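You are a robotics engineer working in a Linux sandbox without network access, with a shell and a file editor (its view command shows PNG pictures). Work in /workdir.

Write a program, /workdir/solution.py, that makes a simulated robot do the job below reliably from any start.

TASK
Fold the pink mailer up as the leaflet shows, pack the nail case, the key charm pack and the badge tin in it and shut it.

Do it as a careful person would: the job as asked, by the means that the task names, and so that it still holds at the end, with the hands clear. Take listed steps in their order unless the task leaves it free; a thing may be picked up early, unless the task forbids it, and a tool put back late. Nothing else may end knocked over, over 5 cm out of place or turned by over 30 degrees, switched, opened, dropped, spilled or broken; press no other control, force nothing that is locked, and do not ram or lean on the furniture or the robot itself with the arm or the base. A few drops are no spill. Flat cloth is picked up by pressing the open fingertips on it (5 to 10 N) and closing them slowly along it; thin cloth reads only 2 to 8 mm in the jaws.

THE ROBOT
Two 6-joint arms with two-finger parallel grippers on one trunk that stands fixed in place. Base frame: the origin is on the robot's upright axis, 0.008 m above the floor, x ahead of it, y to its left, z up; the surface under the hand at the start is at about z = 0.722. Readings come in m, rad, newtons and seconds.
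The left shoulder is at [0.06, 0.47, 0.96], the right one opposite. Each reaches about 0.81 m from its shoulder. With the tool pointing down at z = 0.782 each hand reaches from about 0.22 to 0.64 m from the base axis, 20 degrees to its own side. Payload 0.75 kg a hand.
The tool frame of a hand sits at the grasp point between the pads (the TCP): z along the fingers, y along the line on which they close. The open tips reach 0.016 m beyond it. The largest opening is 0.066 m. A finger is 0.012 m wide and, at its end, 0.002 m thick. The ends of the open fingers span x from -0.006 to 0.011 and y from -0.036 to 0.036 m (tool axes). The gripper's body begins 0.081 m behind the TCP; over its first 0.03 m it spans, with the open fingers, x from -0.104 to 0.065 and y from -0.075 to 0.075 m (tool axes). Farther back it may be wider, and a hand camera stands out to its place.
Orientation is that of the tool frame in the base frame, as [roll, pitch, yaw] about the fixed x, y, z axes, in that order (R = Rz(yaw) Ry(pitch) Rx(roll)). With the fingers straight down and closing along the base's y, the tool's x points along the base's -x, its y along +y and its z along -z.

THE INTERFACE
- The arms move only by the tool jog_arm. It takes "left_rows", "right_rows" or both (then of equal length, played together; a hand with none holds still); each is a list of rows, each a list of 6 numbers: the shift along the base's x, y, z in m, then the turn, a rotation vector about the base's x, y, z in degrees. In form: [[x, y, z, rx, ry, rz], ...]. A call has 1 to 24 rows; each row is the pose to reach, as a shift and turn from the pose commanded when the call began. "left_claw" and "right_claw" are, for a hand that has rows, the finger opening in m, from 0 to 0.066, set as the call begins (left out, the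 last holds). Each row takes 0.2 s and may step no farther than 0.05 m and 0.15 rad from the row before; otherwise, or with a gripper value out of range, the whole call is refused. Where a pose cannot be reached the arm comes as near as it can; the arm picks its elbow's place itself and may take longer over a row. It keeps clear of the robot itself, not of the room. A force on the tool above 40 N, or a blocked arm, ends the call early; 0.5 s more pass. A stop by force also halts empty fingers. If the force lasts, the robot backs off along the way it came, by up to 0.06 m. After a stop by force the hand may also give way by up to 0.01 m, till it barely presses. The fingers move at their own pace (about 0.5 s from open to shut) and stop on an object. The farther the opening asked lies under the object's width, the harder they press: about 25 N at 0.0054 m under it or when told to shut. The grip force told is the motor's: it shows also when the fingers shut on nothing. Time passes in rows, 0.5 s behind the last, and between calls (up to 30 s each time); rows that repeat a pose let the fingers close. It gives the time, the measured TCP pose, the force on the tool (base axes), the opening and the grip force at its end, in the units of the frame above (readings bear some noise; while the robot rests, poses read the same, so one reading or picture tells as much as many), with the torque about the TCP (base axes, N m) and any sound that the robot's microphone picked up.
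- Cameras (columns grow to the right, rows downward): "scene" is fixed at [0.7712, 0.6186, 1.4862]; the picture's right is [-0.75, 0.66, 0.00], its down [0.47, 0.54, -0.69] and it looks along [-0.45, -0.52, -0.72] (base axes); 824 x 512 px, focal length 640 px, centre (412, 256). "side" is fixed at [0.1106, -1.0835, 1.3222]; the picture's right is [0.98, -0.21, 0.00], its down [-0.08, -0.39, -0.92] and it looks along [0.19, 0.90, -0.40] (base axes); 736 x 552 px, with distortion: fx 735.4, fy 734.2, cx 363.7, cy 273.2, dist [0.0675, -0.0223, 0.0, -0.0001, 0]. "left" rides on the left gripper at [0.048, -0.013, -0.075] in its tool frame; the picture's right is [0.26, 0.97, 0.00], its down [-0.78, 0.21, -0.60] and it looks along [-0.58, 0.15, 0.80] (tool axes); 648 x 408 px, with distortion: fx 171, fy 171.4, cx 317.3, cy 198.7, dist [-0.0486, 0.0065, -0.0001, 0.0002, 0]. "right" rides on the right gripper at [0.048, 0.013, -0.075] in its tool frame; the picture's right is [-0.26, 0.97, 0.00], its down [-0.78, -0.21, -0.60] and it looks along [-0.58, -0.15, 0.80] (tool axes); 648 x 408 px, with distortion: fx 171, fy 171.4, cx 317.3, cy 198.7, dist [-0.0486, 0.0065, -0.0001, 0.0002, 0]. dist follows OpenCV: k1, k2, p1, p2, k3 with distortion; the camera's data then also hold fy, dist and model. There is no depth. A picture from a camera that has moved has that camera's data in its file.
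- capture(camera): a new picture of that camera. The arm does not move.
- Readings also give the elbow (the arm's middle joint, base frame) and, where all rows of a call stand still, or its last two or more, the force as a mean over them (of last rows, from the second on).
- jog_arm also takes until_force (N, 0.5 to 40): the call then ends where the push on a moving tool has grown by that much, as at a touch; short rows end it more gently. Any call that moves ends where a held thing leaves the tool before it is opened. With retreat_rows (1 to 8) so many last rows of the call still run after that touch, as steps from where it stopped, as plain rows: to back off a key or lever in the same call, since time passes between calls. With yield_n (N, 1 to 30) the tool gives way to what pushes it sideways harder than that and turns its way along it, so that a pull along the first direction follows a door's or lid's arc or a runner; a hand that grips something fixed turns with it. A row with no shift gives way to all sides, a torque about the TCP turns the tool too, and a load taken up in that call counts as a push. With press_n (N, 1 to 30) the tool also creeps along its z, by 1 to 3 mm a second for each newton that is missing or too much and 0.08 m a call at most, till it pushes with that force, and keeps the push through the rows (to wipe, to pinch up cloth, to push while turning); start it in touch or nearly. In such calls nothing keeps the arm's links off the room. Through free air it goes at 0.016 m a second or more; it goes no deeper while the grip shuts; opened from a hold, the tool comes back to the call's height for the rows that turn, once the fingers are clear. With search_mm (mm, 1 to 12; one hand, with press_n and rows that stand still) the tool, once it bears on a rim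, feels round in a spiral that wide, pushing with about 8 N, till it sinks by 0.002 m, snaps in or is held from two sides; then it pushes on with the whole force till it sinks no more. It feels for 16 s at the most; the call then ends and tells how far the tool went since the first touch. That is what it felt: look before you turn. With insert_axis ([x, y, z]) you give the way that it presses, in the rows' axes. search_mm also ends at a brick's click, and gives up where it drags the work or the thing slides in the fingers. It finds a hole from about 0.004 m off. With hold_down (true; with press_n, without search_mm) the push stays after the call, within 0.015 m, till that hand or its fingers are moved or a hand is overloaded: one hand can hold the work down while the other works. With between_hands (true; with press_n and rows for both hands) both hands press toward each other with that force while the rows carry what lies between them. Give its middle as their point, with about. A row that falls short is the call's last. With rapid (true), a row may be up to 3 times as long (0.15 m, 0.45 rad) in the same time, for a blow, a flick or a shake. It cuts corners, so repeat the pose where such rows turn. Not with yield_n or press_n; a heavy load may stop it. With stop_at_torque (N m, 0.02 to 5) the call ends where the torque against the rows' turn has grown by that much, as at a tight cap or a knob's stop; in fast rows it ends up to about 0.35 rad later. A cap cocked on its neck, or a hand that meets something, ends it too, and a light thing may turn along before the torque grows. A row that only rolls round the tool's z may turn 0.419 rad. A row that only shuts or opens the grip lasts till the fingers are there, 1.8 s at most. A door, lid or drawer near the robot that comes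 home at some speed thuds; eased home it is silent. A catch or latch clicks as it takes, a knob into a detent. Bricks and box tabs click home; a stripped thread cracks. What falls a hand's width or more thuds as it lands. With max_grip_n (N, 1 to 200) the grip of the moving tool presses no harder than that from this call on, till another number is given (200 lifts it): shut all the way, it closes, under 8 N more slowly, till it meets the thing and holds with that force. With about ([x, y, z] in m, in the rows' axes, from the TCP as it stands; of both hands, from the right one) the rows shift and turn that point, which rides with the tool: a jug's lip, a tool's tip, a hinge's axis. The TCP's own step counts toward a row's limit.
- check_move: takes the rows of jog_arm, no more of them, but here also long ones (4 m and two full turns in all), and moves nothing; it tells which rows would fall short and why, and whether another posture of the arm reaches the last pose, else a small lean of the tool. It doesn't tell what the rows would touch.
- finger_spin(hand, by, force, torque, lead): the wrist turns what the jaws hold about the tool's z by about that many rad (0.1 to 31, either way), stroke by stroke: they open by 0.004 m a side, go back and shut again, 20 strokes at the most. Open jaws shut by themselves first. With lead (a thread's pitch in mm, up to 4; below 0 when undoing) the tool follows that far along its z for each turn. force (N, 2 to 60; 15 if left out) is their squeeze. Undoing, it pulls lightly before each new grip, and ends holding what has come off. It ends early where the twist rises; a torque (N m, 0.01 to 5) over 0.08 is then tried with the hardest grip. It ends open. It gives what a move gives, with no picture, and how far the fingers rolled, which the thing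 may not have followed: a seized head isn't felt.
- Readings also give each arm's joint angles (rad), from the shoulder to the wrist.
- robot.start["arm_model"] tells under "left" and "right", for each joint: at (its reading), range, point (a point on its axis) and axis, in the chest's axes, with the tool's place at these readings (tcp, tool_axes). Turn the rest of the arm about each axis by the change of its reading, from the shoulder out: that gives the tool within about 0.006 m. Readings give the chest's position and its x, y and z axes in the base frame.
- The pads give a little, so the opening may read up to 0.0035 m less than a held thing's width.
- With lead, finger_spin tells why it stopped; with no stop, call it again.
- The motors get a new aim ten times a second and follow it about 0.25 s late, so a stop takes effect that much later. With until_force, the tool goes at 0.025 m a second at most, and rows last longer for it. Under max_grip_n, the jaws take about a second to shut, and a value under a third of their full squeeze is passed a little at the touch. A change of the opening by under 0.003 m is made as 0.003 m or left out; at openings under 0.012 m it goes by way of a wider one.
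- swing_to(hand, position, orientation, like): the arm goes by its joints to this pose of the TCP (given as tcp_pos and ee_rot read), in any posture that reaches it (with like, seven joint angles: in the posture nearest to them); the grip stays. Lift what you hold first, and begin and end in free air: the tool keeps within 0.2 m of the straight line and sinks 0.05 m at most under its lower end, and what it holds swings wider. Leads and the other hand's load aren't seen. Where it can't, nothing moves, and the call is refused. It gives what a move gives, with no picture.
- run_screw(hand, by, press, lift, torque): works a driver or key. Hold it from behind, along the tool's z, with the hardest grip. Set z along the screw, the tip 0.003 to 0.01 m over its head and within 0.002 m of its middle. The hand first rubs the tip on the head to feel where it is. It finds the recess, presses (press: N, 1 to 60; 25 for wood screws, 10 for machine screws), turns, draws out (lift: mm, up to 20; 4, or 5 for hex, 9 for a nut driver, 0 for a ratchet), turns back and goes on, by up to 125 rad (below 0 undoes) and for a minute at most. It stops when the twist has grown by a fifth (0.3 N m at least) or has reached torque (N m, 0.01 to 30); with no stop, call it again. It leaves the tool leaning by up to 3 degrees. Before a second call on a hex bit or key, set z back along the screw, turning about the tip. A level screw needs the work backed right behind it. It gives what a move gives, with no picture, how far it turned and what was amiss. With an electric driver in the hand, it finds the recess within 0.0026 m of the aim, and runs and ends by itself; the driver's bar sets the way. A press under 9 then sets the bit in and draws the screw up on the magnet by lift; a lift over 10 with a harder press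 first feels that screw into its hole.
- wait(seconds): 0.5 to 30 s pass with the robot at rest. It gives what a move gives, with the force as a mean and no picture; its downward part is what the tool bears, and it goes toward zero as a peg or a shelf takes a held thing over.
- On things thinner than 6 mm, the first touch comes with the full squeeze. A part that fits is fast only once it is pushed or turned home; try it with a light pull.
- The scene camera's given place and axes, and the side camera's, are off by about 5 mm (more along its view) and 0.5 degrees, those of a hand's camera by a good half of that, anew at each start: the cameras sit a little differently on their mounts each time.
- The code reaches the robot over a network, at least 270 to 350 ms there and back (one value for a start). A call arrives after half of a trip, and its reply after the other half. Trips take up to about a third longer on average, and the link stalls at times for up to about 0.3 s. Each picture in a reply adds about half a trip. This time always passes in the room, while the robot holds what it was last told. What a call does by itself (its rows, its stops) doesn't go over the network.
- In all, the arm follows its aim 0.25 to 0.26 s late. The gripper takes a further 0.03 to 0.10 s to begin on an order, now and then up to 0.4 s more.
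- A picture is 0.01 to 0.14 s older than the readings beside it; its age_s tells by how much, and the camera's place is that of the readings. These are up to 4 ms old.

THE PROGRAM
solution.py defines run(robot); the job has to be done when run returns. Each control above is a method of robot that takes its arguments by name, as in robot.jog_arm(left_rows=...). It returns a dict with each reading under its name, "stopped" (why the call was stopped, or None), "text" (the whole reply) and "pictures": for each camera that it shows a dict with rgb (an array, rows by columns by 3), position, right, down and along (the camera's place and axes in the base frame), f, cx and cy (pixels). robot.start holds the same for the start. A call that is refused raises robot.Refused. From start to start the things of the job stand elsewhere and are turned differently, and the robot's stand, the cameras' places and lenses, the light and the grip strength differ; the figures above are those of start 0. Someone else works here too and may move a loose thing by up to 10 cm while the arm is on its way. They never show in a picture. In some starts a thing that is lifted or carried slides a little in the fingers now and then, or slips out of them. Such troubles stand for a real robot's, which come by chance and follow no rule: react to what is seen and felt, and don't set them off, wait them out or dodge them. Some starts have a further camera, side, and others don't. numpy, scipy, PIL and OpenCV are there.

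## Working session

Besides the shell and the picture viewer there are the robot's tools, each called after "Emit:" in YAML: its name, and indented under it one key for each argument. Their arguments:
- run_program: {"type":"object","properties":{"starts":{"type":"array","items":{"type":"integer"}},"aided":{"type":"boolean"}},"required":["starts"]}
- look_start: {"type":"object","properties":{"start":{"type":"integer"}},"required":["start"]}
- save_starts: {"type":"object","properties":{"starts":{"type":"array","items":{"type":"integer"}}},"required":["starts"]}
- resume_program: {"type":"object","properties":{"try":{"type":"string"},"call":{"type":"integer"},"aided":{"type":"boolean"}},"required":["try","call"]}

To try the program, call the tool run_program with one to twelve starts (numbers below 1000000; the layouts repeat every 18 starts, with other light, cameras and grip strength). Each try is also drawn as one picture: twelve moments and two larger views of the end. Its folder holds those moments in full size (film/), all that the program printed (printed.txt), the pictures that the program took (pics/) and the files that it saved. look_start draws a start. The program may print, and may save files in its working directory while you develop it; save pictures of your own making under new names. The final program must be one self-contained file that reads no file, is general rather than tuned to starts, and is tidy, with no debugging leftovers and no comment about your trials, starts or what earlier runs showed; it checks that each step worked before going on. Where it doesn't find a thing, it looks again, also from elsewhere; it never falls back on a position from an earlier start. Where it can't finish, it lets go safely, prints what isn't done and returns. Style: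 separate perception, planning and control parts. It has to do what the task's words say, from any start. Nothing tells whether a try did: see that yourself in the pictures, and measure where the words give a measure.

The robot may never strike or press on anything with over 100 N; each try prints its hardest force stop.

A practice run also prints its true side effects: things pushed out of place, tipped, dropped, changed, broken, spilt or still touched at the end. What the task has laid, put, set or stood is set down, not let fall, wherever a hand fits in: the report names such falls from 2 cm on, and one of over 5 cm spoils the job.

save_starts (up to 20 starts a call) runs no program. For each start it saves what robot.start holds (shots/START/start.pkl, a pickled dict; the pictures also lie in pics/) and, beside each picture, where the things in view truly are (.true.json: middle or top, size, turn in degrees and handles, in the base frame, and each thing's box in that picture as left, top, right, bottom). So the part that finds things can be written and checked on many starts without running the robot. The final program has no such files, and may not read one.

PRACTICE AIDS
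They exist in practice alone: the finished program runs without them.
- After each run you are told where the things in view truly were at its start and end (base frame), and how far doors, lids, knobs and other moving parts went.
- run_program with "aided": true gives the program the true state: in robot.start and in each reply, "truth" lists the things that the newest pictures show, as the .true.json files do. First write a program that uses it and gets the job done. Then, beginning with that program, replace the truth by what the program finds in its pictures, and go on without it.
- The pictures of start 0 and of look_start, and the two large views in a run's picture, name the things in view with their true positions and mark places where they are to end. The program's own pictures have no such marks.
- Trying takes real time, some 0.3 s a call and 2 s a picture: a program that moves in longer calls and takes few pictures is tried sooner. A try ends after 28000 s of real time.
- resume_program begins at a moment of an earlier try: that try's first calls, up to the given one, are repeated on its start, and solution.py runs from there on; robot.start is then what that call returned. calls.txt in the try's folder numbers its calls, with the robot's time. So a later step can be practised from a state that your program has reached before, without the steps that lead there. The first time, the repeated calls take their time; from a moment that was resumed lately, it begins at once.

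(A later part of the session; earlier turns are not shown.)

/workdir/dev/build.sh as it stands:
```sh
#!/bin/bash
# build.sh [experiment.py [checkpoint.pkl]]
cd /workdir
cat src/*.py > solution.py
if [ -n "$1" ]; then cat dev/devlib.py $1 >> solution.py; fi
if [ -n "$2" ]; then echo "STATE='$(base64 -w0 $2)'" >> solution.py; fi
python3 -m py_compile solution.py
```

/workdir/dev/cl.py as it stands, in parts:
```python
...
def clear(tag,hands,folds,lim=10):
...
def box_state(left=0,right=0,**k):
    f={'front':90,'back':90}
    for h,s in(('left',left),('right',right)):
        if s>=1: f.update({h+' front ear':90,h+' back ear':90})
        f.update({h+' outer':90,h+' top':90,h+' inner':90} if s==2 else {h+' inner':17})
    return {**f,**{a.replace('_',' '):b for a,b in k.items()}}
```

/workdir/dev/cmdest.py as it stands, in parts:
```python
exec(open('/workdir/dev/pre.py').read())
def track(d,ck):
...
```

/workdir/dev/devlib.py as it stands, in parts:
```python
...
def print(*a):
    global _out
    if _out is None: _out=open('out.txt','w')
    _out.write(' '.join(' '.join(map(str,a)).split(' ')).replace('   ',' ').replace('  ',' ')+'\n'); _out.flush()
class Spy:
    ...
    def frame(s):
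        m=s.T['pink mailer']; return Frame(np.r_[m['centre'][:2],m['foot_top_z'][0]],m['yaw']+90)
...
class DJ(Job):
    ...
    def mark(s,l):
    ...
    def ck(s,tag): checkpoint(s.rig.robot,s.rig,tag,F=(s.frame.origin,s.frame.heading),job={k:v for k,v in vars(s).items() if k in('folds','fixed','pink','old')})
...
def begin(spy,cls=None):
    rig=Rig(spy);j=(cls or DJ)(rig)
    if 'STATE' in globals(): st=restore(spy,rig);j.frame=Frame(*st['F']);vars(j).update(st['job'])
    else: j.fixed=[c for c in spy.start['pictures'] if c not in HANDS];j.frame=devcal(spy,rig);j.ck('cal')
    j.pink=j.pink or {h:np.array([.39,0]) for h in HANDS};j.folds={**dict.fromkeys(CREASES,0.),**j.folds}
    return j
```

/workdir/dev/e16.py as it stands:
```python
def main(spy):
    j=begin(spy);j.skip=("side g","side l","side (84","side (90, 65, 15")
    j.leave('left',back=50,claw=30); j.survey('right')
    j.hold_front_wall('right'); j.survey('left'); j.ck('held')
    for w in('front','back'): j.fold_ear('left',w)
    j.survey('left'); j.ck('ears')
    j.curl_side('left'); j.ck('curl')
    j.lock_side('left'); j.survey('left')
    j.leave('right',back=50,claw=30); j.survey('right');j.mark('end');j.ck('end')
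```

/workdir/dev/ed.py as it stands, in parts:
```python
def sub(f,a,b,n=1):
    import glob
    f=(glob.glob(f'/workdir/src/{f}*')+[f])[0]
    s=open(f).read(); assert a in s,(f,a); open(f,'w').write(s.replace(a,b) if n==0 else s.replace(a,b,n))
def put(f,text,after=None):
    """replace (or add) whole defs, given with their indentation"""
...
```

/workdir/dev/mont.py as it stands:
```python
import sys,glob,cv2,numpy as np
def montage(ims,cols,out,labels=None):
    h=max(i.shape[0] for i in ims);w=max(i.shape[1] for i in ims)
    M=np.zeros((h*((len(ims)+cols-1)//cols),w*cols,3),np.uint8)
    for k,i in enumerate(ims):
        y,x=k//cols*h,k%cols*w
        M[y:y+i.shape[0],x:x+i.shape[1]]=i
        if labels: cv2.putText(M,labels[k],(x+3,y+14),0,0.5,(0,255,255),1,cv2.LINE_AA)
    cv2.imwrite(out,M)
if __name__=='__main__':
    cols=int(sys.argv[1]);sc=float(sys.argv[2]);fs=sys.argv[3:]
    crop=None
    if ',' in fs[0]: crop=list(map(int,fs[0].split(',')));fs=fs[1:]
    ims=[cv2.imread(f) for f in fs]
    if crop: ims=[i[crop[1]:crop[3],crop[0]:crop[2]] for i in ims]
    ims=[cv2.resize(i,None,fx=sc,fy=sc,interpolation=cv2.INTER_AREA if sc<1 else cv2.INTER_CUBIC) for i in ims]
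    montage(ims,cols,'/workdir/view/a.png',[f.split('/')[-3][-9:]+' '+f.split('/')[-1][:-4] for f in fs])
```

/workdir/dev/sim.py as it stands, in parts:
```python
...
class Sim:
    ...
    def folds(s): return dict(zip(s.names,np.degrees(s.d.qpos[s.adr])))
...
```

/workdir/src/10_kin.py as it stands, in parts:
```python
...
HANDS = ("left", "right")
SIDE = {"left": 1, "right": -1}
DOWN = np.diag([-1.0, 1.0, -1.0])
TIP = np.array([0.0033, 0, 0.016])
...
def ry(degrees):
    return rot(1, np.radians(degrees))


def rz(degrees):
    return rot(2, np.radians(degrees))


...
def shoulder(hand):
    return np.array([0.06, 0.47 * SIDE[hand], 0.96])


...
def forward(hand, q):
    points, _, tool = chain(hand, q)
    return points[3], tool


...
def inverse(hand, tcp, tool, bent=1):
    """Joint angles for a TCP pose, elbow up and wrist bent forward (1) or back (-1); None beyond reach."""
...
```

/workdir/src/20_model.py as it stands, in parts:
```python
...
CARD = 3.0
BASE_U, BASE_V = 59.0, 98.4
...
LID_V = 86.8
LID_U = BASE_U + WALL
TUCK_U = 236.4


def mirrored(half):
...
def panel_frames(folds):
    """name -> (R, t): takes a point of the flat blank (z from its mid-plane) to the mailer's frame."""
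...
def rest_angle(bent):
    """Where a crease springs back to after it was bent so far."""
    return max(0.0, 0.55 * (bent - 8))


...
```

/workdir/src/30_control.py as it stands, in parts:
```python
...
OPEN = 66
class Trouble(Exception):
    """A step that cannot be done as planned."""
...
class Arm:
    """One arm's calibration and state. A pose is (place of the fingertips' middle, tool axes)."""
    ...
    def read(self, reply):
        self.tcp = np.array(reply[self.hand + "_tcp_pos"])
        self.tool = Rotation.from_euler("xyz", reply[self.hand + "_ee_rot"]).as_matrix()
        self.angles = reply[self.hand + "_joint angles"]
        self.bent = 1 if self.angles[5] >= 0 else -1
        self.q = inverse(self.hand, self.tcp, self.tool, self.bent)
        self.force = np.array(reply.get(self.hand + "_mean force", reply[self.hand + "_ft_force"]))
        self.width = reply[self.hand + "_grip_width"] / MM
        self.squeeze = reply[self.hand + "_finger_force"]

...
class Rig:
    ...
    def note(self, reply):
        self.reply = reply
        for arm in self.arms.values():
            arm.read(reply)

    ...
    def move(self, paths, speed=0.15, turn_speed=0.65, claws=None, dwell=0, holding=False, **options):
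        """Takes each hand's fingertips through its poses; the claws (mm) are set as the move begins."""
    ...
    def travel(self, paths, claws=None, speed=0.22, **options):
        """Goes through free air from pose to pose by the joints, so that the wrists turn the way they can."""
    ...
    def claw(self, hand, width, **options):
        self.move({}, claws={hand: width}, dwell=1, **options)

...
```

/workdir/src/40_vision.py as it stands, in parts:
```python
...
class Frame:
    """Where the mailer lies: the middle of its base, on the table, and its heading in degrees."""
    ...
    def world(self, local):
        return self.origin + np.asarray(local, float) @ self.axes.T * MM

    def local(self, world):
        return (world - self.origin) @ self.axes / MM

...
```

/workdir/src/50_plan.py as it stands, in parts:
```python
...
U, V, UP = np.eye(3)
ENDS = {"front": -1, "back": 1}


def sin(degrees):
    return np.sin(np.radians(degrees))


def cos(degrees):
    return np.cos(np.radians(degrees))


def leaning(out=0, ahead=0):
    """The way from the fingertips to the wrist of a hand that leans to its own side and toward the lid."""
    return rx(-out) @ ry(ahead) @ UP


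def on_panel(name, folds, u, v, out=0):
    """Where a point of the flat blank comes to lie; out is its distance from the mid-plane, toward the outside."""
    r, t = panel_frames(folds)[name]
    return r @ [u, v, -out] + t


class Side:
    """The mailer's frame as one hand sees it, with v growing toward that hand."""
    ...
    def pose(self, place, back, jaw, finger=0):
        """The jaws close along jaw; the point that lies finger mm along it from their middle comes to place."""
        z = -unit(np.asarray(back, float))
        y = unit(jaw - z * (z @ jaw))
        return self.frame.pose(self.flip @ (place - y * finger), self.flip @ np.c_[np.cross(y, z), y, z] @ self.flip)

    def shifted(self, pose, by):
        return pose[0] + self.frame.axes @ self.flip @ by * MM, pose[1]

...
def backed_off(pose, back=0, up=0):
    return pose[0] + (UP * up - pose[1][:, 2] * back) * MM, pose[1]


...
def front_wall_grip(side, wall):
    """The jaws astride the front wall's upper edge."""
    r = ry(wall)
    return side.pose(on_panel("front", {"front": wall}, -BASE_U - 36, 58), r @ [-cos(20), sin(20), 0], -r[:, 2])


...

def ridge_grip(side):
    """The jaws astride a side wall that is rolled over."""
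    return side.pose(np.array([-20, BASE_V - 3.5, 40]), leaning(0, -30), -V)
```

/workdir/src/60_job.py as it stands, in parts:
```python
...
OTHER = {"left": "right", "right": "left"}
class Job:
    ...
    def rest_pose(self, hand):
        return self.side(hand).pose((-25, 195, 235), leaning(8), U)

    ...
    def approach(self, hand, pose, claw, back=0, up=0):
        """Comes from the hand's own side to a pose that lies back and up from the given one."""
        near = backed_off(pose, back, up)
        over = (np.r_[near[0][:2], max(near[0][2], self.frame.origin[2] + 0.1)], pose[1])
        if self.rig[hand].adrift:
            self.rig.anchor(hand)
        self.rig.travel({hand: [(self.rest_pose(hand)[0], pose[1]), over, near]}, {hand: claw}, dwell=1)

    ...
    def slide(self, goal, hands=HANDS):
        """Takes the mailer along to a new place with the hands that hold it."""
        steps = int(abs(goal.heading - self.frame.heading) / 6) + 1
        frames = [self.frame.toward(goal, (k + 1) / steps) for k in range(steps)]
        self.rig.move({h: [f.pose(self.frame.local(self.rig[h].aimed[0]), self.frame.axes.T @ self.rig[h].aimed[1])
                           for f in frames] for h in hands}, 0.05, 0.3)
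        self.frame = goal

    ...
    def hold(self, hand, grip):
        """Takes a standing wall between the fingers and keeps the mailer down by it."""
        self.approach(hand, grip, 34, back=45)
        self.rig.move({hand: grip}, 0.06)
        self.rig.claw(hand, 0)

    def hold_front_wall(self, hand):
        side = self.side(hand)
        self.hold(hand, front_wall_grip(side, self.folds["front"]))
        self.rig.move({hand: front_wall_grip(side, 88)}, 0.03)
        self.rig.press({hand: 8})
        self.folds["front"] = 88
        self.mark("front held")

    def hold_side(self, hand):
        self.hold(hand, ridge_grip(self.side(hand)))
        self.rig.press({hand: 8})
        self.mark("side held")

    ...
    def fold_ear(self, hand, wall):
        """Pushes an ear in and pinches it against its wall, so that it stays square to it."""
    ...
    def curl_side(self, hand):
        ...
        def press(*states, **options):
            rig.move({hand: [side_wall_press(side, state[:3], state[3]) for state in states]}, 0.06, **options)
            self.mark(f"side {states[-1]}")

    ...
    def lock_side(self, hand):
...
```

```bash
cd /workdir && cat dev/s1.py; cat > dev/dry.py <<'EOF'
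# kinematic dry run: dry((x,y,heading),folds,lambda j:...) -> joint margins
exec(open('/workdir/dev/pre.py').read())
class Dry:
    class Refused(Exception): pass
    def __init__(s):
        s.q={h:inverse(h,np.array([.33,SIDE[h]*.33,.98]),DOWN) for h in HANDS};s.start=s.reply()
    def reply(s):
        r=dict(stopped=None,text='',time_s=0)
        for h,q in s.q.items():
            p,R=forward(h,q);r.update({h+'_joint angles':np.insert(q,2,0),h+'_tcp_pos':p,h+'_ee_rot':Rotation.from_matrix(R).as_euler('xyz'),h+'_grip_width':.066,h+'_finger_force':0,h+'_ft_force':np.zeros(3)})
        return r
    def wait(s,seconds): return s.reply()
    def swing_to(s,hand,position,orientation,like=None):
        if like: s.q[hand]=np.delete(like,2)*0+inverse(hand,*forward(hand,s.q[hand]),np.sign(like[5]))
        return s.reply()
class DryRig(Rig):
    def play(s,rows,options):
        s.t+=.2*max(map(len,rows.values()))+.85
        for h,own in rows.items():
            s.qs[h]+=[r[0] for r in own];s[h].aim,s[h].lean,s[h].command=own[-1];s[h].slack=False;s.robot.q[h]=own[-1][0]
        s.note(s.robot.reply());return ''
class DryJob(Job):
    def survey(s,h,*a,**k): s.rig.travel({h:s.rest_pose(h)})
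    def trim(s,*a,**k): pass
def dry(at,folds,f,z=.722):
    rig=DryRig(Dry());rig.qs={h:[] for h in HANDS};rig.t=0;j=DryJob(rig);j.frame=Frame((*at[:2],z),at[2]);j.folds.update(folds)
    try: f(j)
    except Trouble as e: return str(e)
    out=f't{rig.t:.0f}'
    for h,q in rig.qs.items():
        if q: q=np.degrees(q);out+=f' {h[0]}: sh<{q[:,1].max():.0f} el>{q[:,2].min():.0f} q4<{abs(q[:,3]).max():.0f} wr {abs(q[:,4]).min():.0f}..{abs(q[:,4]).max():.0f} q6<{abs(q[:,5]).max():.0f}'
    return out
EOF
cat > /tmp/c.py <<'EOF'
exec(open('/workdir/dev/dry.py').read())
def f(j):
    j.hold_front_wall('right')
    for w in('front','back'): j.fold_ear('left',w)
    j.curl_side('left');j.lock_side('left')
for at in[(.41,0,0),(.39,0,0),(.37,0,0),(.39,.02,0),(.39,0,6),(.39,.02,6),(.41,.02,6),(.39,.02,12),(.37,.02,6)]: print(at,dry(at,{'front':80,'back':86},f))
EOF
python3 /tmp/c.py
```

```text
exec(open('/workdir/dev/sim.py').read())
class SJ(Job):
    show=();quiet=('pry ','load')
    def mark(s,l):
        if not l.startswith(s.quiet): s.rig.robot.say(l+''.join(f' e{h[0]}{np.int32((a.pose[0]-a.aimed[0])*1000)}' for h,a in s.rig.arms.items() if gap(a.pose,a.aimed)[0]>.003),l in s.show)
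    def locate(s,*a,**k): s.frame=s.rig.robot.frame();s.folds=s.rig.robot.folds()
    trim=locate
    def survey(s,hand,*a,**k): s.rig.travel({hand:s.rest_pose(hand)},{hand:OPEN});s.locate()
_j=Arm.joints
def joints(s,p):
    r=_j(s,p)
    if r is None:
        q=inverse(s.hand,p[0]-p[1]@TIP,p[1],s.bent);joints.bad=None if q is None else np.degrees(q)
    return r
Arm.joints=joints;joints.bad=0
def go(sim,fn,show=()):
    j=SJ(Rig(sim));j.locate();j.show=show
    try: fn(j)
    except Trouble as e:
        import traceback;print('TROUBLE',e,joints.bad,[f'{f.name}:{f.lineno}' for f in traceback.extract_tb(e.__traceback__)][1:]);sim.say('end',1)
    if sim.shots: sim.save()
    return j
(0.41, 0, 0) t102 l: sh<65 el>55 q4<103 wr 30..80 q6<160 r: sh<36 el>99 q4<22 wr 21..73 q6<134
(0.39, 0, 0) t102 l: sh<61 el>64 q4<108 wr 30..76 q6<159 r: sh<34 el>102 q4<22 wr 19..73 q6<137
(0.37, 0, 0) t101 l: sh<58 el>71 q4<113 wr 28..73 q6<161 r: sh<32 el>105 q4<23 wr 18..72 q6<141
(0.39, 0.02, 0) t101 l: sh<60 el>67 q4<106 wr 28..77 q6<163 r: sh<36 el>98 q4<20 wr 21..73 q6<140
(0.39, 0, 6) t101 l: sh<56 el>76 q4<123 wr 26..73 q6<162 r: sh<34 el>101 q4<25 wr 21..73 q6<123
(0.39, 0.02, 6) t103 l: sh<55 el>79 q4<121 wr 26..73 q6<165 r: sh<37 el>97 q4<23 wr 23..73 q6<127
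(0.41, 0.02, 6) t100 l: sh<58 el>72 q4<116 wr 28..73 q6<161 r: sh<38 el>93 q4<23 wr 25..73 q6<124
(0.39, 0.02, 12) the left hand cannot reach its work
(0.37, 0.02, 6) the left hand cannot reach its work
```

```bash
cd /workdir && cat > /tmp/p.py <<'EOF'
exec(open('/workdir/dev/ed.py').read())
put('60','''
    def station(self, hand, x, y, heading):
        """A place for the mailer, given for the left hand's work and mirrored for the right one's."""
        return Frame((x, y * SIDE[hand], self.frame.origin[2]), heading * SIDE[hand])
''',after='side')
put('60','''
    def hold_front_wall(self, hand):
        side = self.side(hand)
        self.hold(hand, front_wall_grip(side, self.folds["front"]))
        self.folds["front"] = 90
        self.rig.move({hand: front_wall_grip(side, 90)}, 0.03)
        self.slide(self.station(OTHER[hand], 0.395, 0.005, 3), [hand])
        self.rig.press({hand: 8})
        self.mark("front held")
''')
EOF
python3 /tmp/p.py; dev/build.sh dev/e16.py runs/034_start8/ck_end.pkl
```

```text
(no output)
```

Emit:
resume_program:
  try: "034_start8"
  call: 219
  aided: true

```text
start 8: the program ran to its end; ended at 621 s after 86 calls; force stops 0; side effects: none; picture: runs/036_start8/film.png
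truly, at the start (base frame, m): pink mailer middle [0.322, 0.01, 0.737], turned -88.0 degrees; nail case middle [0.356, -0.318, 0.744], turned 114.0 degrees; pink mailer inside top [0.326, 0.01, 0.739], turned -88.0 degrees; key charm pack middle [0.466, -0.349, 0.745], turned 92.0 degrees; badge tin middle [0.431, 0.263, 0.745], turned 9.0 degrees; pink mailer right inner wall middle [0.33, -0.189, 0.737], turned to 0.0 degrees (shut 90.0, open 0.0); pink mailer right wall top middle [0.328, -0.155, 0.737], turned to 0.0 degrees (shut 90.0, open 0.0); pink mailer right outer wall middle [0.327, -0.12, 0.737], turned to -0.0 degrees (shut 90.0, open 0.0); pink mailer front wall middle [0.232, 0.006, 0.737], turned to -0.0 degrees (shut 90.0, open 0.0); pink mailer right front ear middle [0.238, -0.115, 0.737], turned to -0.0 degrees (shut 90.0, open 0.0); pink mailer left front ear middle [0.228, 0.127, 0.737], turned to -0.0 degrees (shut 90.0, open 0.0); pink mailer left outer wall middle [0.316, 0.14, 0.737], turned to -0.0 degrees (shut 90.0, open 0.0); pink mailer right back ear middle [0.416, -0.108, 0.737], turned to 0.0 degrees (shut 90.0, open 0.0); pink mailer left wall top middle [0.315, 0.175, 0.737], turned to 0.0 degrees (shut 90.0, open 0.0); pink mailer back wall middle [0.412, 0.014, 0.737], turned to -0.0 degrees (shut 90.0, open 0.0); pink mailer left back ear middle [0.406, 0.135, 0.737], turned to 0.0 degrees (shut 90.0, open 0.0)
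truly, at the end (base frame, m): pink mailer middle [0.401, 0.011, 0.737], turned -86.0 degrees; nail case middle [0.356, -0.318, 0.744], turned 114.0 degrees; pink mailer inside top [0.405, 0.011, 0.739], turned -86.0 degrees; key charm pack middle [0.466, -0.349, 0.745], turned 92.0 degrees; badge tin middle [0.434, 0.268, 0.745], turned 11.0 degrees; pink mailer right lid wing middle [0.468, -0.095, 0.858], turned to 0.0 degrees (shut 90.0, open 0.0); pink mailer left lid wing middle [0.453, 0.125, 0.858], turned to 0.1 degrees (shut 90.0, open 0.0); pink mailer right wall top middle [0.408, -0.084, 0.801], turned to 86.7 degrees (shut 90.0, open 0.0); pink mailer left wall top middle [0.395, 0.106, 0.8], turned to 90.5 degrees (shut 90.0, open 0.0); pink mailer tuck flap middle [0.461, 0.015, 0.943], turned to 0.0 degrees (shut 90.0, open 0.0); pink mailer right outer wall middle [0.408, -0.088, 0.769], turned to 89.6 degrees (shut 90.0, open 0.0); pink mailer left outer wall middle [0.395, 0.109, 0.769], turned to 89.6 degrees (shut 90.0, open 0.0); pink mailer left front ear middle [0.362, 0.103, 0.768], turned to 89.5 degrees (shut 90.0, open 0.0); pink mailer right inner wall middle [0.407, -0.081, 0.77], turned to 92.6 degrees (shut 90.0, open 0.0); pink mailer left inner wall middle [0.395, 0.102, 0.769], turned to 88.8 degrees (shut 90.0, open 0.0); pink mailer lid middle [0.461, 0.015, 0.858], turned to -0.5 degrees (shut 90.0, open 0.0)
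truly, parts that move: pink mailer right inner wall turns from 90 (shut) to 0 (open) degrees: 0 at the start, 0 to 92.6 on the way, 92.6 at the end; pink mailer right wall top turns from 90 (shut) to 0 (open) degrees: 0 at the start, 0 to 86.7 on the way, 86.7 at the end; pink mailer right outer wall turns from 90 (shut) to 0 (open) degrees: -0 at the start, -0 to 89.6 on the way, 89.6 at the end; pink mailer front wall turns from 90 (shut) to 0 (open) degrees: -0 at the start, -0 to 90.3 on the way, 89.7 at the end; pink mailer right front ear turns from 90 (shut) to 0 (open) degrees: -0 at the start, -0 to -0 on the way, -0 at the end; pink mailer left front ear turns from 90 (shut) to 0 (open) degrees: -0 at the start, -3.6 to 170.2 on the way, 89.5 at the end; pink mailer left outer wall turns from 90 (shut) to 0 (open) degrees: -0 at the start, -0 to 90.4 on the way, 89.6 at the end; pink mailer right back ear turns from 90 (shut) to 0 (open) degrees: 0 at the start, 0 to 89.5 on the way, 89.5 at the end
```

```bash
cd /workdir && dev/o
```

```text
== runs/036_start8
224 survey [312.0, 0.9] d[-8.8 -8.2 0.2] -1.6 lbe:-0/-8 (415,-3,-2) 
232 front held t485 (403,12,3) | r w2 q33 F[ 3 5 11] e[1 2 1]
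236 survey [244.0, 0.93] d[-9.6 -3.8 0.2] -1.3 (403,12,3) 
CHECKPOINT held call 236
239 front ear pushed t502 (403,12,3) lfe=104 | l w46 q0 F[-5 7 -4] e[-1 3 -3] r w2 q33 F[ 5 7 11] e[1 2 1]
243 ear pinched t506 (403,11,3) lfe=170 | l w8 q1 F[ 12 -10 -8] e[2 0 1] r w2 q33 F[ 5 6 12] e[1 2 1]
248 back ear pushed t518 (403,11,3) lbe=99 lfe=91 | l w46 q0 F[-11 7 8] e[-1 1 0] r w2 q33 F[ 6 8 12] e[1 2 1]
252 ear pinched t523 (401,12,4) bw=90 lbe=166 | l w9 q0 F[-14 7 6] e[-1 1 0] r w2 q33 F[ 6 7 12] e[1 1 1]
256 survey [267.0, 0.91] d[-7.6 -4. 0.2] -1.1 rbe:84/90 (401,12,4) lbe=90
CHECKPOINT ears call 256
265 side (90, 85, 32, 17) t551 (401,12,4) liw=38 low=90 lwt=68 | l w60 q0 F[ 3 -3 8] e[ 1 -2 7] r w2 q32 F[ 5 7 13] e[1 1 1]
267 side (42, 40, 17, 50) t555 (401,12,4) liw=19 low=48 lwt=34 | l w60 q0 F[ 8 -13 -5] e[-1 -2 0] r w2 q34 F[ 5 5 13] e[1 1 1]
270 survey [223.0, 0.85] d[-8.7 -4.8 0.2] -1.1 li:23/19 (401,12,4) 
CHECKPOINT curl call 270
273 side (90, 65, 33) t571 (401,12,4) liw=32 low=90 lwt=64 | l w66 q0 F[-8 11 3] e[ 0 -1 2] r w2 q33 F[ 4 6 12] e[1 1 1]
275 side (90, 70, 48) t573 (401,12,4) liw=37 lwt=78 | l w55 q0 F[-8 13 3] e[ 1 -1 2] r w2 q33 F[ 6 6 13] e[1 1 1]
277 side (90, 72, 64) t575 (401,12,4) low=89 lwt=96 | l w44 q1 F[-8 14 4] e[1 0 2] r w2 q33 F[ 4 5 13] e[1 0 1]
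279 side (90, 72, 79) t577 (402,11,4) liw=48 low=90 lwt=99 | l w34 q0 F[-9 14 4] e[ 1 -2 4] r w2 q33 F[ 4 6 13] e[1 0 1]
281 side (90, 70, 93) t579 (402,10,3) liw=60 | l w25 q2 F[-7 13 6] e[ 2 -2 6] r w2 q33 F[ 4 5 14] e[1 0 1]
283 side (90, 68, 112) t583 (403,10,3) liw=110 lwt=70 | l w9 q25 F[ 4 -8 0] e[ 3 -3 11] r w2 q33 F[ 4 3 13] e[ 1 -1 1]
NOTE 285 ['heard: click, click']
286 dragged down t586 (402,10,4) liw=98 lwt=83 | l w9 q10 F[ 0 2 21] e[-1 -2 0] r w2 q33 F[ 2 1 11] e[1 0 1]
289 released t590 (401,11,4) | l w34 q0 F[-4 7 -2] e[-2 0 0] r w2 q33 F[ 2 2 12] e[0 0 1]
294 ridge pressed t597 (401,11,4) liw=90 lwt=91 | l w0 q24 F[ 8 -11 22] e[ 1 -1 1] r w2 q33 F[ 3 3 10] e[0 0 0]
298 survey [286.0, 0.92] d[-9.7 -3.3 0.2] -1.1 rbe:84/90 (401,11,4) 
304 survey [359.0, 0.87] d[-8.2 -8. 0.2] -1.1 (401,11,4) 
305 end t619 (401,11,4) |
CHECKPOINT end call 305
```

```bash
cd /workdir
ls shots/3 shots/3/pics; python3 - <<'EOF'
import json,glob
for t in json.load(open('/workdir/shots/3/pics/000_scene.true.json')) if isinstance(json.load(open('/workdir/shots/3/pics/000_scene.true.json')),list) else json.load(open('/workdir/shots/3/pics/000_scene.true.json')).items():
    print(str(t)[:900])
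    break
EOF
```

```text
shots/3:
pics
start.pkl

shots/3/pics:
000_left.json
000_left.png
000_left.true.json
000_right.json
000_right.png
000_right.true.json
000_scene.json
000_scene.png
000_scene.true.json
000_side.json
000_side.png
000_side.true.json
('time_s', 0.0)
```

```bash
cd /workdir && python3 - <<'EOF'
import json,glob,cv2,numpy as np,sys
sys.path.insert(0,'dev')
d=json.load(open('shots/3/pics/000_scene.true.json'));print(d.keys())
k=[k for k in d if isinstance(d[k],list)][0]
for t in d[k][:5]: print(t)
names=('nail case','key charm pack','badge tin');rows=[]
for cam in('scene',):
  for n in names:
    row=[]
    for s in range(18):
        T={t['name']:t for t in json.load(open(f'shots/{s}/pics/000_{cam}.true.json'))[k]};im=cv2.imread(f'shots/{s}/pics/000_{cam}.png')
        if n in T:
            b=[v for kk,v in T[n].items() if 'box' in kk][0];c=((b[0]+b[2])/2,(b[1]+b[3])/2);row.append(cv2.getRectSubPix(im,(84,84),c))
        else: row.append(np.zeros((84,84,3),np.uint8))
    rows.append(np.hstack(row))
cv2.imwrite('view/a.png',np.vstack(rows))
EOF
```

```text
dict_keys(['time_s', 'things'])
{'name': 'pink mailer', 'centre': [0.429, 0.0, 0.732], 'size': [0.196, 0.118, 0.003], 'yaw': -79.0, 'tilt': 0, 'foot_top_z': [0.731, 0.734], 'box': [364, 218, 459, 308]}
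{'name': 'nail case', 'centre': [0.432, -0.332, 0.739], 'size': [0.082, 0.044, 0.017], 'yaw': -39.0, 'tilt': 0, 'foot_top_z': [0.731, 0.748], 'box': [399, 399, 465, 457]}
{'name': 'pink mailer inside', 'top': [0.433, 0.0, 0.734], 'size': [0.152, 0.091], 'yaw': -79.0}
{'name': 'key charm pack', 'centre': [0.616, -0.343, 0.74], 'size': [0.048, 0.07, 0.018], 'yaw': -143.0, 'tilt': 0, 'foot_top_z': [0.731, 0.749], 'box': [533, 394, 597, 454]}
{'name': 'badge tin', 'centre': [0.4, 0.413, 0.74], 'size': [0.054, 0.054, 0.018], 'yaw': -73.0, 'tilt': 0, 'foot_top_z': [0.731, 0.749], 'box': [369, 120, 393, 138]}Traceback (most recent call last):
  File "<stdin>", line 13, in <module>
IndexError: list index out of range
```

View /workdir/view/a.png

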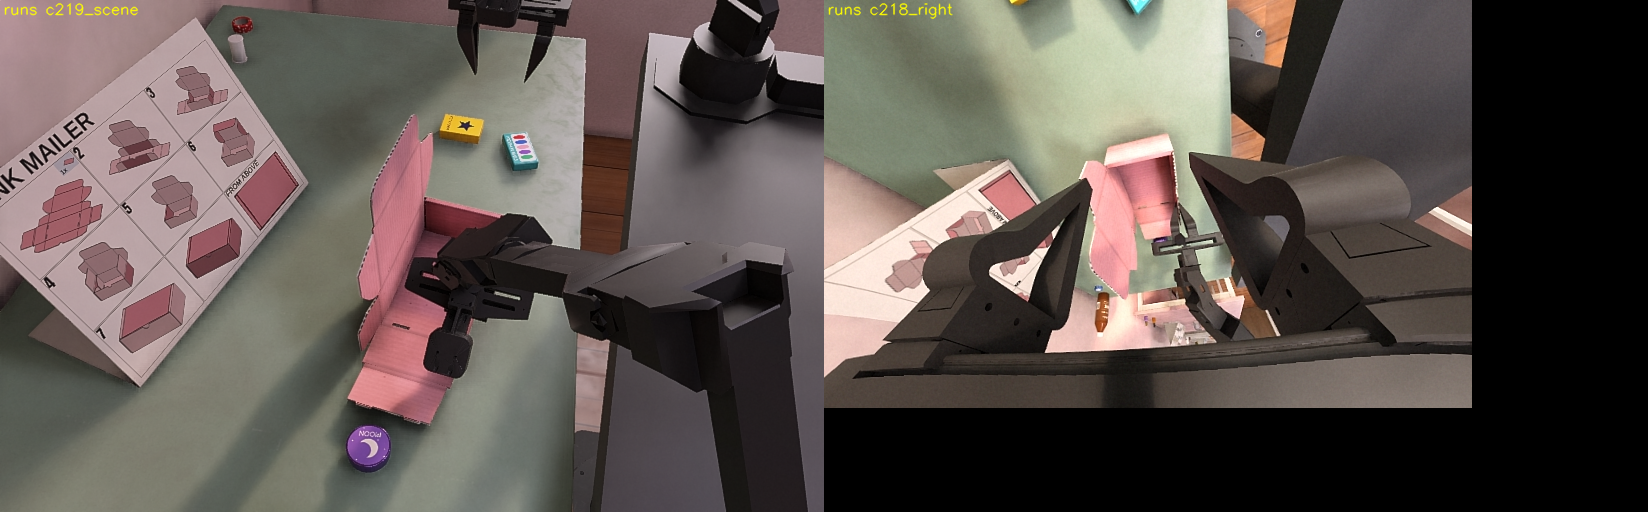

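```bash
cd /workdir && python3 - <<'EOF'
import json,glob,cv2,numpy as np,sys
names=('nail case','key charm pack','badge tin');rows=[]
for cam in('scene',):
  for n in names:
    row=[]
    for s in range(18):
        T={t['name']:t for t in json.load(open(f'shots/{s}/pics/000_{cam}.true.json'))['things']};im=cv2.imread(f'shots/{s}/pics/000_{cam}.png')
        if 'box' in T.get(n,{}):
            b=T[n]['box'];c=((b[0]+b[2])/2,(b[1]+b[3])/2);row.append(cv2.getRectSubPix(im,(84,84),c))
        else: row.append(np.zeros((84,84,3),np.uint8))
    rows.append(np.hstack(row))
cv2.imwrite('view/a.png',np.vstack(rows))
EOF
```

```text
(no output)
```

View /workdir/view/a.png

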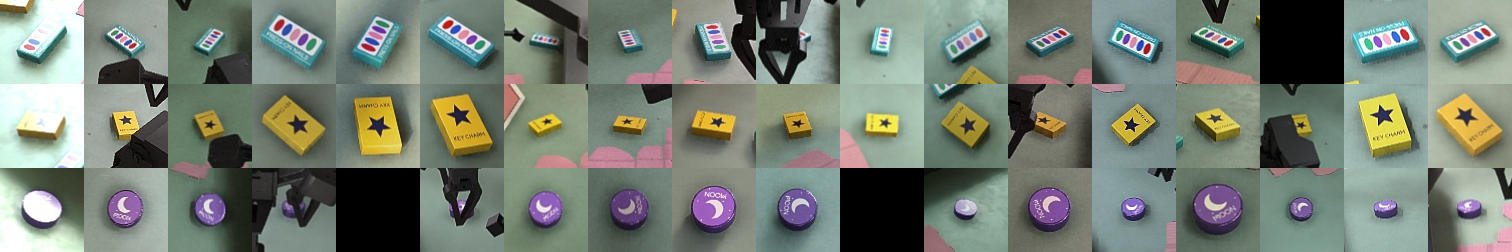

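```bash
cd /workdir && cat > /tmp/p.py <<'EOF'
exec(open('/workdir/dev/ed.py').read())
put('50','''
def lid_folds(lid=0, tuck=0, wing=0):
    return {"back": 90, "lid": lid, "tuck": tuck, "left wing": wing}


def tuck_grip(side, tuck):
    """A pinch on the tuck's end, from the side."""
    folds = lid_folds(tuck=tuck)
    r = panel_frames(folds)["tuck"][0]
    return side.pose(on_panel("tuck", folds, TUCK_U + 24, 60), r @ [cos(65), sin(65), 0], -r[:, 2])


def wing_push(side, wing):
    """The leading fingertip on the outside of a wing of the upright lid."""
    place = on_panel("left wing", lid_folds(wing=wing), LID_U + 62, LID_V + np.interp(wing, (50, 100), (42, 37)), 4)
    turn = rz(np.interp(wing, (0, 80), (-18, 0)))
    return side.pose(place, turn @ leaning(76, 4), turn @ U, -23)


def wing_pinch(side, width):
    """One fingertip behind the upright lid and the other one on its wing, which is folded toward it."""
    return side.pose(on_panel("lid", lid_folds(), LID_U + 60, LID_V - 23, CARD / 2), leaning(76, 4), U, width / 2)


def tuck_guide(side, lid, tuck, pitch):
    """The front fingertip on the tuck and the rear one on the lid: (pose, opening)."""
    folds = lid_folds(lid, tuck)
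    place, jaw = on_panel("tuck", folds, TUCK_U + 43, 30, 2), ry(pitch) @ U
    normal = -panel_frames(folds)["lid"][0][:, 2]
    width = (on_panel("lid", folds, LID_U, 0, 3.5) - place) @ normal / (jaw @ normal)
    return side.pose(place, ry(pitch) @ leaning(14), jaw, -width / 2), width


def thing_grip(side, height, lean):
    """The jaws across a thing's short side; the side's frame is that of the thing."""
    return side.pose(np.array([6 * sin(lean), 0, height]), leaning(0, -lean), -V)
''',after='ridge_grip')
sub('50','np.array([-20, BASE_V - 3.5, 40])','np.array([-12, BASE_V - 3.5, 40])')
EOF
python3 /tmp/p.py && cat > /tmp/c.py <<'EOF'
exec(open('/workdir/dev/cl.py').read())
H=(ridge_grip(R),9)
_p=print
def print(*a): _p(*[x for x in a if not (str(x).startswith('Rf') and 'wing' not in x and 'tuck' not in x)])
for t in(0,55,112): clear(f'tuck{t}',{'right':H,'left':(tuck_grip(L,t),3)},box_state(2,2,tuck=t))
for a in(-25,0,40,70,105): clear(f'wing{a}',{'left':(wing_push(L,a),46)},box_state(2,2,tuck=58,left_wing=max(a,0)))
for w,a in((32,125),(9,168)): clear(f'pinch{w}',{'left':(wing_pinch(L,w),w)},box_state(2,2,tuck=58,left_wing=a))
clear('hold2',{'right':H},box_state(2,2,tuck=58,right_wing=90))
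clear('hold2',{'right':(H[0],34)},box_state(2,2,tuck=58,right_wing=90))
for a,t,p in((0,58,0),(8,80,0),(18,96,0),(30,108,0),(45,109,-10),(55,110,-20),(65,110,-30)):
    g=tuck_guide(L,a,t,p);clear(f'close{a} w{g[1]:.0f}',{'left':g},box_state(2,2,tuck=t,lid=a,left_wing=90,right_wing=90))
for hand,(u,v),w in(('right',(4,-33),49),('right',(0,30),53),('left',(8,-2),57)):
  for lam in (14,20):
    clear(f'item{v} {lam}',{hand:(thing_grip(Side(Frame(F.world((u,v,3)),0),hand),7,lam),w)},box_state(2,2))
    print=_p
EOF
python3 /tmp/c.py
```

```text
tuck0 rq[ 98 -45 36 -86] lq[ 90 -80 54 113] Lf1/tuck:-0
tuck55 rq[ 98 -45 36 -86] lq[ 113 -129  45 -152]
tuck112 rq[ 98 -45 36 -86] lq[ 112 -148  79 -81]
wing-25 lq[ 57 -75 87 118]
wing0 lq[ 65 -75 86 122] Lf1/Lwing:-1
wing40 lq[ 85 -83 76 131] Lf1/Lwing:0
wing70 lq[ 94 -91 69 136] Lf1/Lwing:1
wing105 lq[ 94 -95 66 136] Lf0/lid:8 Lf0/Lwing:10 Lf1/Lwing:1
pinch32 lq[ 93 -96 65 136] Lf0/Lwing:4 Lf1/Lwing:-2
pinch9 lq[ 89 -95 65 134] Lf0/Lwing:3 Lf1/lid:6 Lf1/Lwing:1
hold2 rq[ 98 -45 36 -86]
hold2 rq[ 98 -45 36 -86]
close0 w39 lq[43 -9 81 45] Lf1/tuck:-2
close8 w46 lq[54 -9 74 45] Lf0/lid:3 Lf0/tuck:3 Lf1/tuck:-1
close18 w49 lq[ 62 -10 68 45] Lf0/lid:2 Lf0/tuck:9 Lf1/tuck:-1
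close30 w52 lq[ 67 -10 63 45] Lf0/lid:1 Lf1/tuck:-0
close45 w55 lq[80 0 47 39] Lf0/lid:1 Lf1/tuck:-0
close55 w54 lq[89 14 36 25] Lf1/tuck:-0
close65 w54 lq[95 39 28 1] Lf0/lid:1 Lf1/front:6 Lf1/tuck:-0
item-33 14 rq[ 69 -14  51 -116] Rroot0/Rtop:4 Rroot0/Rinner:4
item-33 20 rq[ 73 -23  47 -108] Rf0/table:8 Rf0/base:5 Rf0/Rfront ear:8 Rf0/Rtop:6 Rf0/Rinner:4 Rroot0/Rfront ear:7 Rroot0/Router:8 Rroot0/Rtop:3 Rroot0/Rinner:2 Rf1/table:8 Rf1/base:5
item30 14 rq[ 43 -13  65 -115] Rf0/table:9 Rf0/base:6 Rf1/table:9 Rf1/base:6 Rf1/Lfront ear:9 Rf1/Ltop:7 Rf1/Linner:5 Rroot1/Lfront ear:9 Rroot1/Ltop:5 Rroot1/Linner:4
item30 20 rq[ 50 -20  59 -109] Rf0/table:8 Rf0/base:5 Rf1/table:8 Rf1/Lfront ear:9 Rf1/Ltop:7 Rf1/Linner:5 Rroot1/Lfront ear:8 Rroot1/Louter:9 Rroot1/Linner:3
item-2 14 lq[ 55 13 59 116] Lcam/lid:9 Lf0/table:9 Lf0/base:6 Lf1/table:9 Lf1/base:6
item-2 20 lq[ 60 21 54 109] Lf0/table:8 Lf1/table:8 Lf1/base:5
```

```bash
cd /workdir && cat > /tmp/p.py <<'EOF'
exec(open('/workdir/dev/ed.py').read())
sub('20','TUCK_U = 236.4\n','''TUCK_U = 236.4
THINGS = {"nail case": (82, 44, 17), "key charm pack": (70, 48, 18), "badge tin": (54, 54, 18)}
''')
sub('50','ENDS = {"front": -1, "back": 1}\n','''ENDS = {"front": -1, "back": 1}
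BERTHS = {"nail case": (-31, -56), "key charm pack": (29, 55), "badge tin": (-2, -2)}
''')
put('60','''
    def pick(self, hand, name, thing, height, lean):
        rig = self.rig
        grip = thing_grip(Side(thing, hand), height, lean)
        rig.travel({hand: backed_off(grip, up=70)}, {hand: OPEN})
        rig.move({hand: grip}, 0.06, dwell=1)
        self.mark("over " + name)
        rig.move({}, claws={hand: 0}, max_grip_n=10, dwell=5)
        rig.move({hand: backed_off(grip, up=25)}, 0.05, holding=True)
        self.mark("picked " + name)

    def pack(self, hand, name, thing):
        rig, side = self.rig, self.side(hand)
        (down, home), width = BERTHS[name], THINGS[name][1]
        height = 9 if down == home else 7
        self.pick(hand, name, thing, height, 18)

        def at(u, v, z):
            return thing_grip(Side(Frame(self.frame.world((u, v, z)), self.frame.heading), hand), height, 18)

        rig.travel({hand: [at(-20, 230 * SIDE[hand], 40), at(-20, 170 * SIDE[hand], 80)]}, holding=True)
        self.trim(hand)
        rig.move({hand: [at(-8, down, 80), at(4, down, 72), at(4, down, 12)]}, 0.08, holding=True)
        rig.move({hand: at(4, down, CARD)}, 0.02, dwell=1)
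        self.mark("set " + name)
        rig.move({}, claws={hand: width + 4}, max_grip_n=200, dwell=2)
        rig.move({hand: at(4, down, 60)}, 0.06)
        self.mark("left " + name)
        if home != down:
            way = np.sign(home)
            start, end = down - way * (width / 2 + 14), home - way * (width / 2 + 6)
            rig.move({hand: [at(4, start, 60), at(4, start, CARD + 1)]}, 0.06, claws={hand: 0})
            rig.move({hand: at(4, end, CARD + 1)}, 0.03, dwell=1)
            self.mark("pushed " + name)
            rig.move({hand: [at(4, end - way * 8, CARD + 4), at(4, end - way * 8, 60)]}, 0.06)
        rig.move({hand: [at(-15, down, 100), at(-25, 195 * SIDE[hand], 150)]})

    def bend_tuck(self, hand):
        rig, side = self.rig, self.side(hand)
        grip = tuck_grip(side, 0)
        start = side.shifted(grip, V * 45)
        rig.travel({hand: [side.shifted(grip, (-20, 130, 20)), start]}, {hand: 40})
        rig.move({hand: grip}, 0.06)
        rig.claw(hand, 0)
        self.mark("tuck gripped")
        for angles in ((0, 55), (55, 112), (112, 55)):
            rig.move({hand: [tuck_grip(side, a) for a in np.linspace(*angles, 7)[1:]]}, turn_speed=0.4)
            self.mark(f"tuck {angles[1]}")
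        rig.claw(hand, 30)
        rig.move({hand: side.shifted(rig[hand].aimed, V * 110)})
        self.folds["tuck"] = rest_angle(112)
        self.mark("tuck bent")

    def fold_wing(self, hand):
        rig, side = self.rig, self.side(hand)
        path = [wing_push(side, a) for a in np.linspace(-25, 105, 11)]
        rig.travel({hand: [side.shifted(path[0], (-60, 80, 30)), backed_off(path[0], 45)]}, {hand: 46})
        rig.move({hand: path}, 0.08)
        self.mark("wing pushed")
        for width in (32, 19, 10, 22):
            rig.move({hand: wing_pinch(side, width)}, 0.06, claws={hand: width})
            if width == 10:
                self.mark("wing pinched")
        wide = wing_pinch(side, 42)
        rig.move({hand: [wide, backed_off(wide, 100)]}, 0.08, claws={hand: 46})
        self.folds[hand + " wing"] = rest_angle(168)
        self.mark("wing done")

    def shut_lid(self, hand):
        rig, side = self.rig, self.side(hand)

        def guide(lid, tuck, pitch, slack=0):
            pose, width = tuck_guide(side, lid, tuck, pitch, slack)
            rig.move({hand: pose}, 0.05, 0.3, claws={hand: width})
            self.mark(f"lid {lid} {tuck}")

        pose, width = tuck_guide(side, 0, self.folds["tuck"], 0, 16)
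        rig.travel({hand: [side.shifted(pose, (-20, 120, 40)), backed_off(pose, up=35)]}, {hand: width})
        for state in ((0, self.folds["tuck"], 0, 16), (8, 80, 0, 8), (18, 96, 0, 2), (30, 108, 0), (45, 109, -10),
                      (55, 110, -20), (65, 110, -30)):
            guide(*state)
''')
put('50','''
def tuck_guide(side, lid, tuck, pitch, slack=0):
    """The front fingertip on the tuck and the rear one on the lid, or so far behind it: (pose, opening)."""
    folds = lid_folds(lid, tuck)
    place, jaw = on_panel("tuck", folds, TUCK_U + 43, 30, 2.5), ry(pitch) @ U
    normal = -panel_frames(folds)["lid"][0][:, 2]
    width = (on_panel("lid", folds, LID_U, 0, 2.5) - place) @ normal / (jaw @ normal) + slack
    return side.pose(place, ry(pitch) @ leaning(14), jaw, -width / 2), width
''')
EOF
python3 /tmp/p.py && cat > dev/e17.py <<'EOF'
def truething(j,name,hand):
    spy=j.rig.robot;t=spy.T[name];F=spy.frame()
    p=j.frame.world(np.r_[F.local(np.array(t['centre']))[:2],0]);h=t['yaw']+(90 if 'key' in name else 0)+j.frame.heading-F.heading
    if 'tin' in name: return Frame(p,0)
    b=np.degrees(np.arctan2(*(p-shoulder(hand))[1::-1]))
    return Frame(p,(h-b+90)%180-90+b)
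def items(j):
    spy=j.rig.robot;F=spy.frame();print(*[f"{n[:4]}{'' if n in spy.fresh else '?'} {np.int32(F.local(np.array(spy.T[n]['centre'])))} {(spy.T[n]['yaw']-F.heading+45)%90-45:.0f}" for n in THINGS])
def main(spy):
    j=begin(spy);j.skip=('over','left ','pushed')
    for name,hand in zip(THINGS,('right','right','left')):
        j.survey(hand);items(j);j.pack(hand,name,truething(j,name,hand));items(j)
    j.survey('left');items(j);j.survey('right');j.ck('packed')
    j.hold_side('right');j.survey('left');j.ck('held')
    j.bend_tuck('left');j.fold_wing('left');j.survey('left',{'tuck':(20,90)});j.ck('wing')
EOF
cat > /tmp/c.py <<'EOF'
exec(open('/workdir/dev/dry.py').read())
def f(j):
    j.pack('right','nail case',Frame((.356,-.318,.722),114));j.pack('right','key charm pack',Frame((.466,-.349,.722),2));j.pack('left','badge tin',Frame((.434,.268,.722),0))
def g(j):
    j.hold_side('right');j.survey('left');j.bend_tuck('left');j.fold_wing('left');j.survey('left')
def h(j):
    j.survey('left');j.shut_lid('left')
for k in(f,g,h):
  for at in[(.393,.005,3),(.38,0,0)]: print(at,dry(at,{'front':90,'back':90,'tuck':58},k))
EOF
python3 /tmp/c.py
```

```text
(0.393, 0.005, 3) t96 l: sh<55 el>63 q4<31 wr 20..73 q6<131 r: sh<61 el>51 q4<32 wr 15..73 q6<153
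(0.38, 0, 0) t95 l: sh<54 el>66 q4<31 wr 20..73 q6<131 r: sh<59 el>55 q4<32 wr 15..73 q6<153
(0.393, 0.005, 3) the left hand cannot reach [0.4 0.1 0.9]
(0.38, 0, 0) the right hand cannot reach its work
(0.393, 0.005, 3) t17 l: sh<41 el>45 q4<43 wr 31..84 q6<53
(0.38, 0, 0) t17 l: sh<40 el>46 q4<43 wr 29..84 q6<55
```

```bash
cd /workdir && cat >> dev/dry.py <<'EOF'
_j=Arm.joints
def joints(s,p):
    r=_j(s,p);q=inverse(s.hand,p[0]-p[1]@TIP,p[1],s.bent);joints.last=joints.last[-1:]+[None if q is None else np.int32(np.degrees(q))]
    if r is None: joints.bad=joints.last[-1]
    return r
Arm.joints=joints;joints.last=[];joints.bad=0
_dry=dry
def dry(at,folds,f,**k):
    def g(j):
        joints.bad=0
        try: f(j)
        except Trouble as e:
            import traceback;raise Trouble(f"{e} bad {joints.bad} last {joints.last} {[x.name+':'+str(x.lineno) for x in traceback.extract_tb(e.__traceback__)][2:]}".replace('array','').replace(', dtype=int32',''))
    return _dry(at,folds,g,**k)
EOF
python3 /tmp/c.py | sed -n 3,4p
```

```text
(0.393, 0.005, 3) the left hand cannot reach [0.4 0.1 0.9] bad [ -34   22  114 -119   40 -179] last [([ -33,   22,  112, -113,   40,  171]), ([ -34,   22,  114, -119,   40, -179])] ['bend_tuck:1285', 'move:411', 'sample:393']
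(0.38, 0, 0) the right hand cannot reach its work bad [ 65  28 104 -43  41 -82] last [([ 65,  26, 104, -41,  43, -85]), ([ 65,  28, 104, -43,  41, -82])] ['hold_side:1162', 'hold:1148', 'approach:1012', 'travel:458']
```

```bash
cd /workdir && cat > /tmp/p.py <<'EOF'
exec(open('/workdir/dev/ed.py').read())
sub('50','r @ [cos(65), sin(65), 0], -r[:, 2])','r @ [cos(65), sin(65), 0], r[:, 2])')
sub('50','BASE_V - 3.5, 40]), leaning(0, -30)','BASE_V - 3.5, 40]), leaning(0, -24)')
sub('60','self.approach(hand, grip, 34, back=45)','self.approach(hand, grip, 34, back=15, up=27)')
EOF
python3 /tmp/p.py; python3 /tmp/c.py | sed -n 3,4p; cat > /tmp/c2.py <<'EOF'
exec(open('/workdir/dev/cl.py').read())
H=(ridge_grip(R),9)
_p=print
def print(*a): _p(*[x for x in a if not (str(x).startswith('Rf') and 'wing' not in x and 'tuck' not in x)])
for t in(0,30,55,85,112): clear(f'tuck{t}',{'right':H,'left':(tuck_grip(L,t),3)},box_state(2,2,tuck=t),14)
clear('hold2',{'right':(H[0],34)},box_state(2,2,tuck=58,right_wing=90),15)
clear('hold2',{'right':(backed_off(H[0],15,27),34)},box_state(2,2,tuck=58,right_wing=90),15)
clear('hold2',{'right':(backed_off(H[0],15,47),34)},box_state(2,2,tuck=58,right_wing=90),15)
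EOF
python3 /tmp/c2.py
```

```text
(0.393, 0.005, 3) t60 l: sh<55 el>71 q4<155 wr 41..88 q6<144 r: sh<37 el>97 q4<34 wr 37..73 q6<123
(0.38, 0, 0) t61 l: sh<56 el>68 q4<152 wr 42..89 q6<143 r: sh<35 el>100 q4<35 wr 38..73 q6<116
tuck0 rq[ 95 -33 38 -98] lq[ 91 -81 54 -65] Lf1/tuck:-31
tuck30 rq[ 95 -33 38 -98] lq[ 104 -103  43 -18]
tuck55 rq[ 95 -33 38 -98] lq[ 113 -129  46  26]
tuck85 rq[ 95 -33 38 -98] lq[ 116 -146  62  69]
tuck112 rq[ 95 -33 38 -98] lq[ 112 -148  78  97] Lf0/lid:13 Lf0/Lwing:10 Lroot0/Lwing:12
hold2 rq[ 95 -33 38 -98] Rcam/Rwing:8
hold2 rq[ 95 -30  43 -102]
hold2 rq[ 95 -28  45 -104]
```

```bash
cd /workdir && cat > /tmp/p.py <<'EOF'
exec(open('/workdir/dev/ed.py').read())
sub('50','[-12, BASE_V - 3.5, 40]), leaning(0, -24)','[-16, BASE_V - 3.5, 40]), leaning(0, -25)')
EOF
python3 /tmp/p.py; dev/build.sh dev/e17.py runs/036_start8/ck_end.pkl
```

```text
(no output)
```

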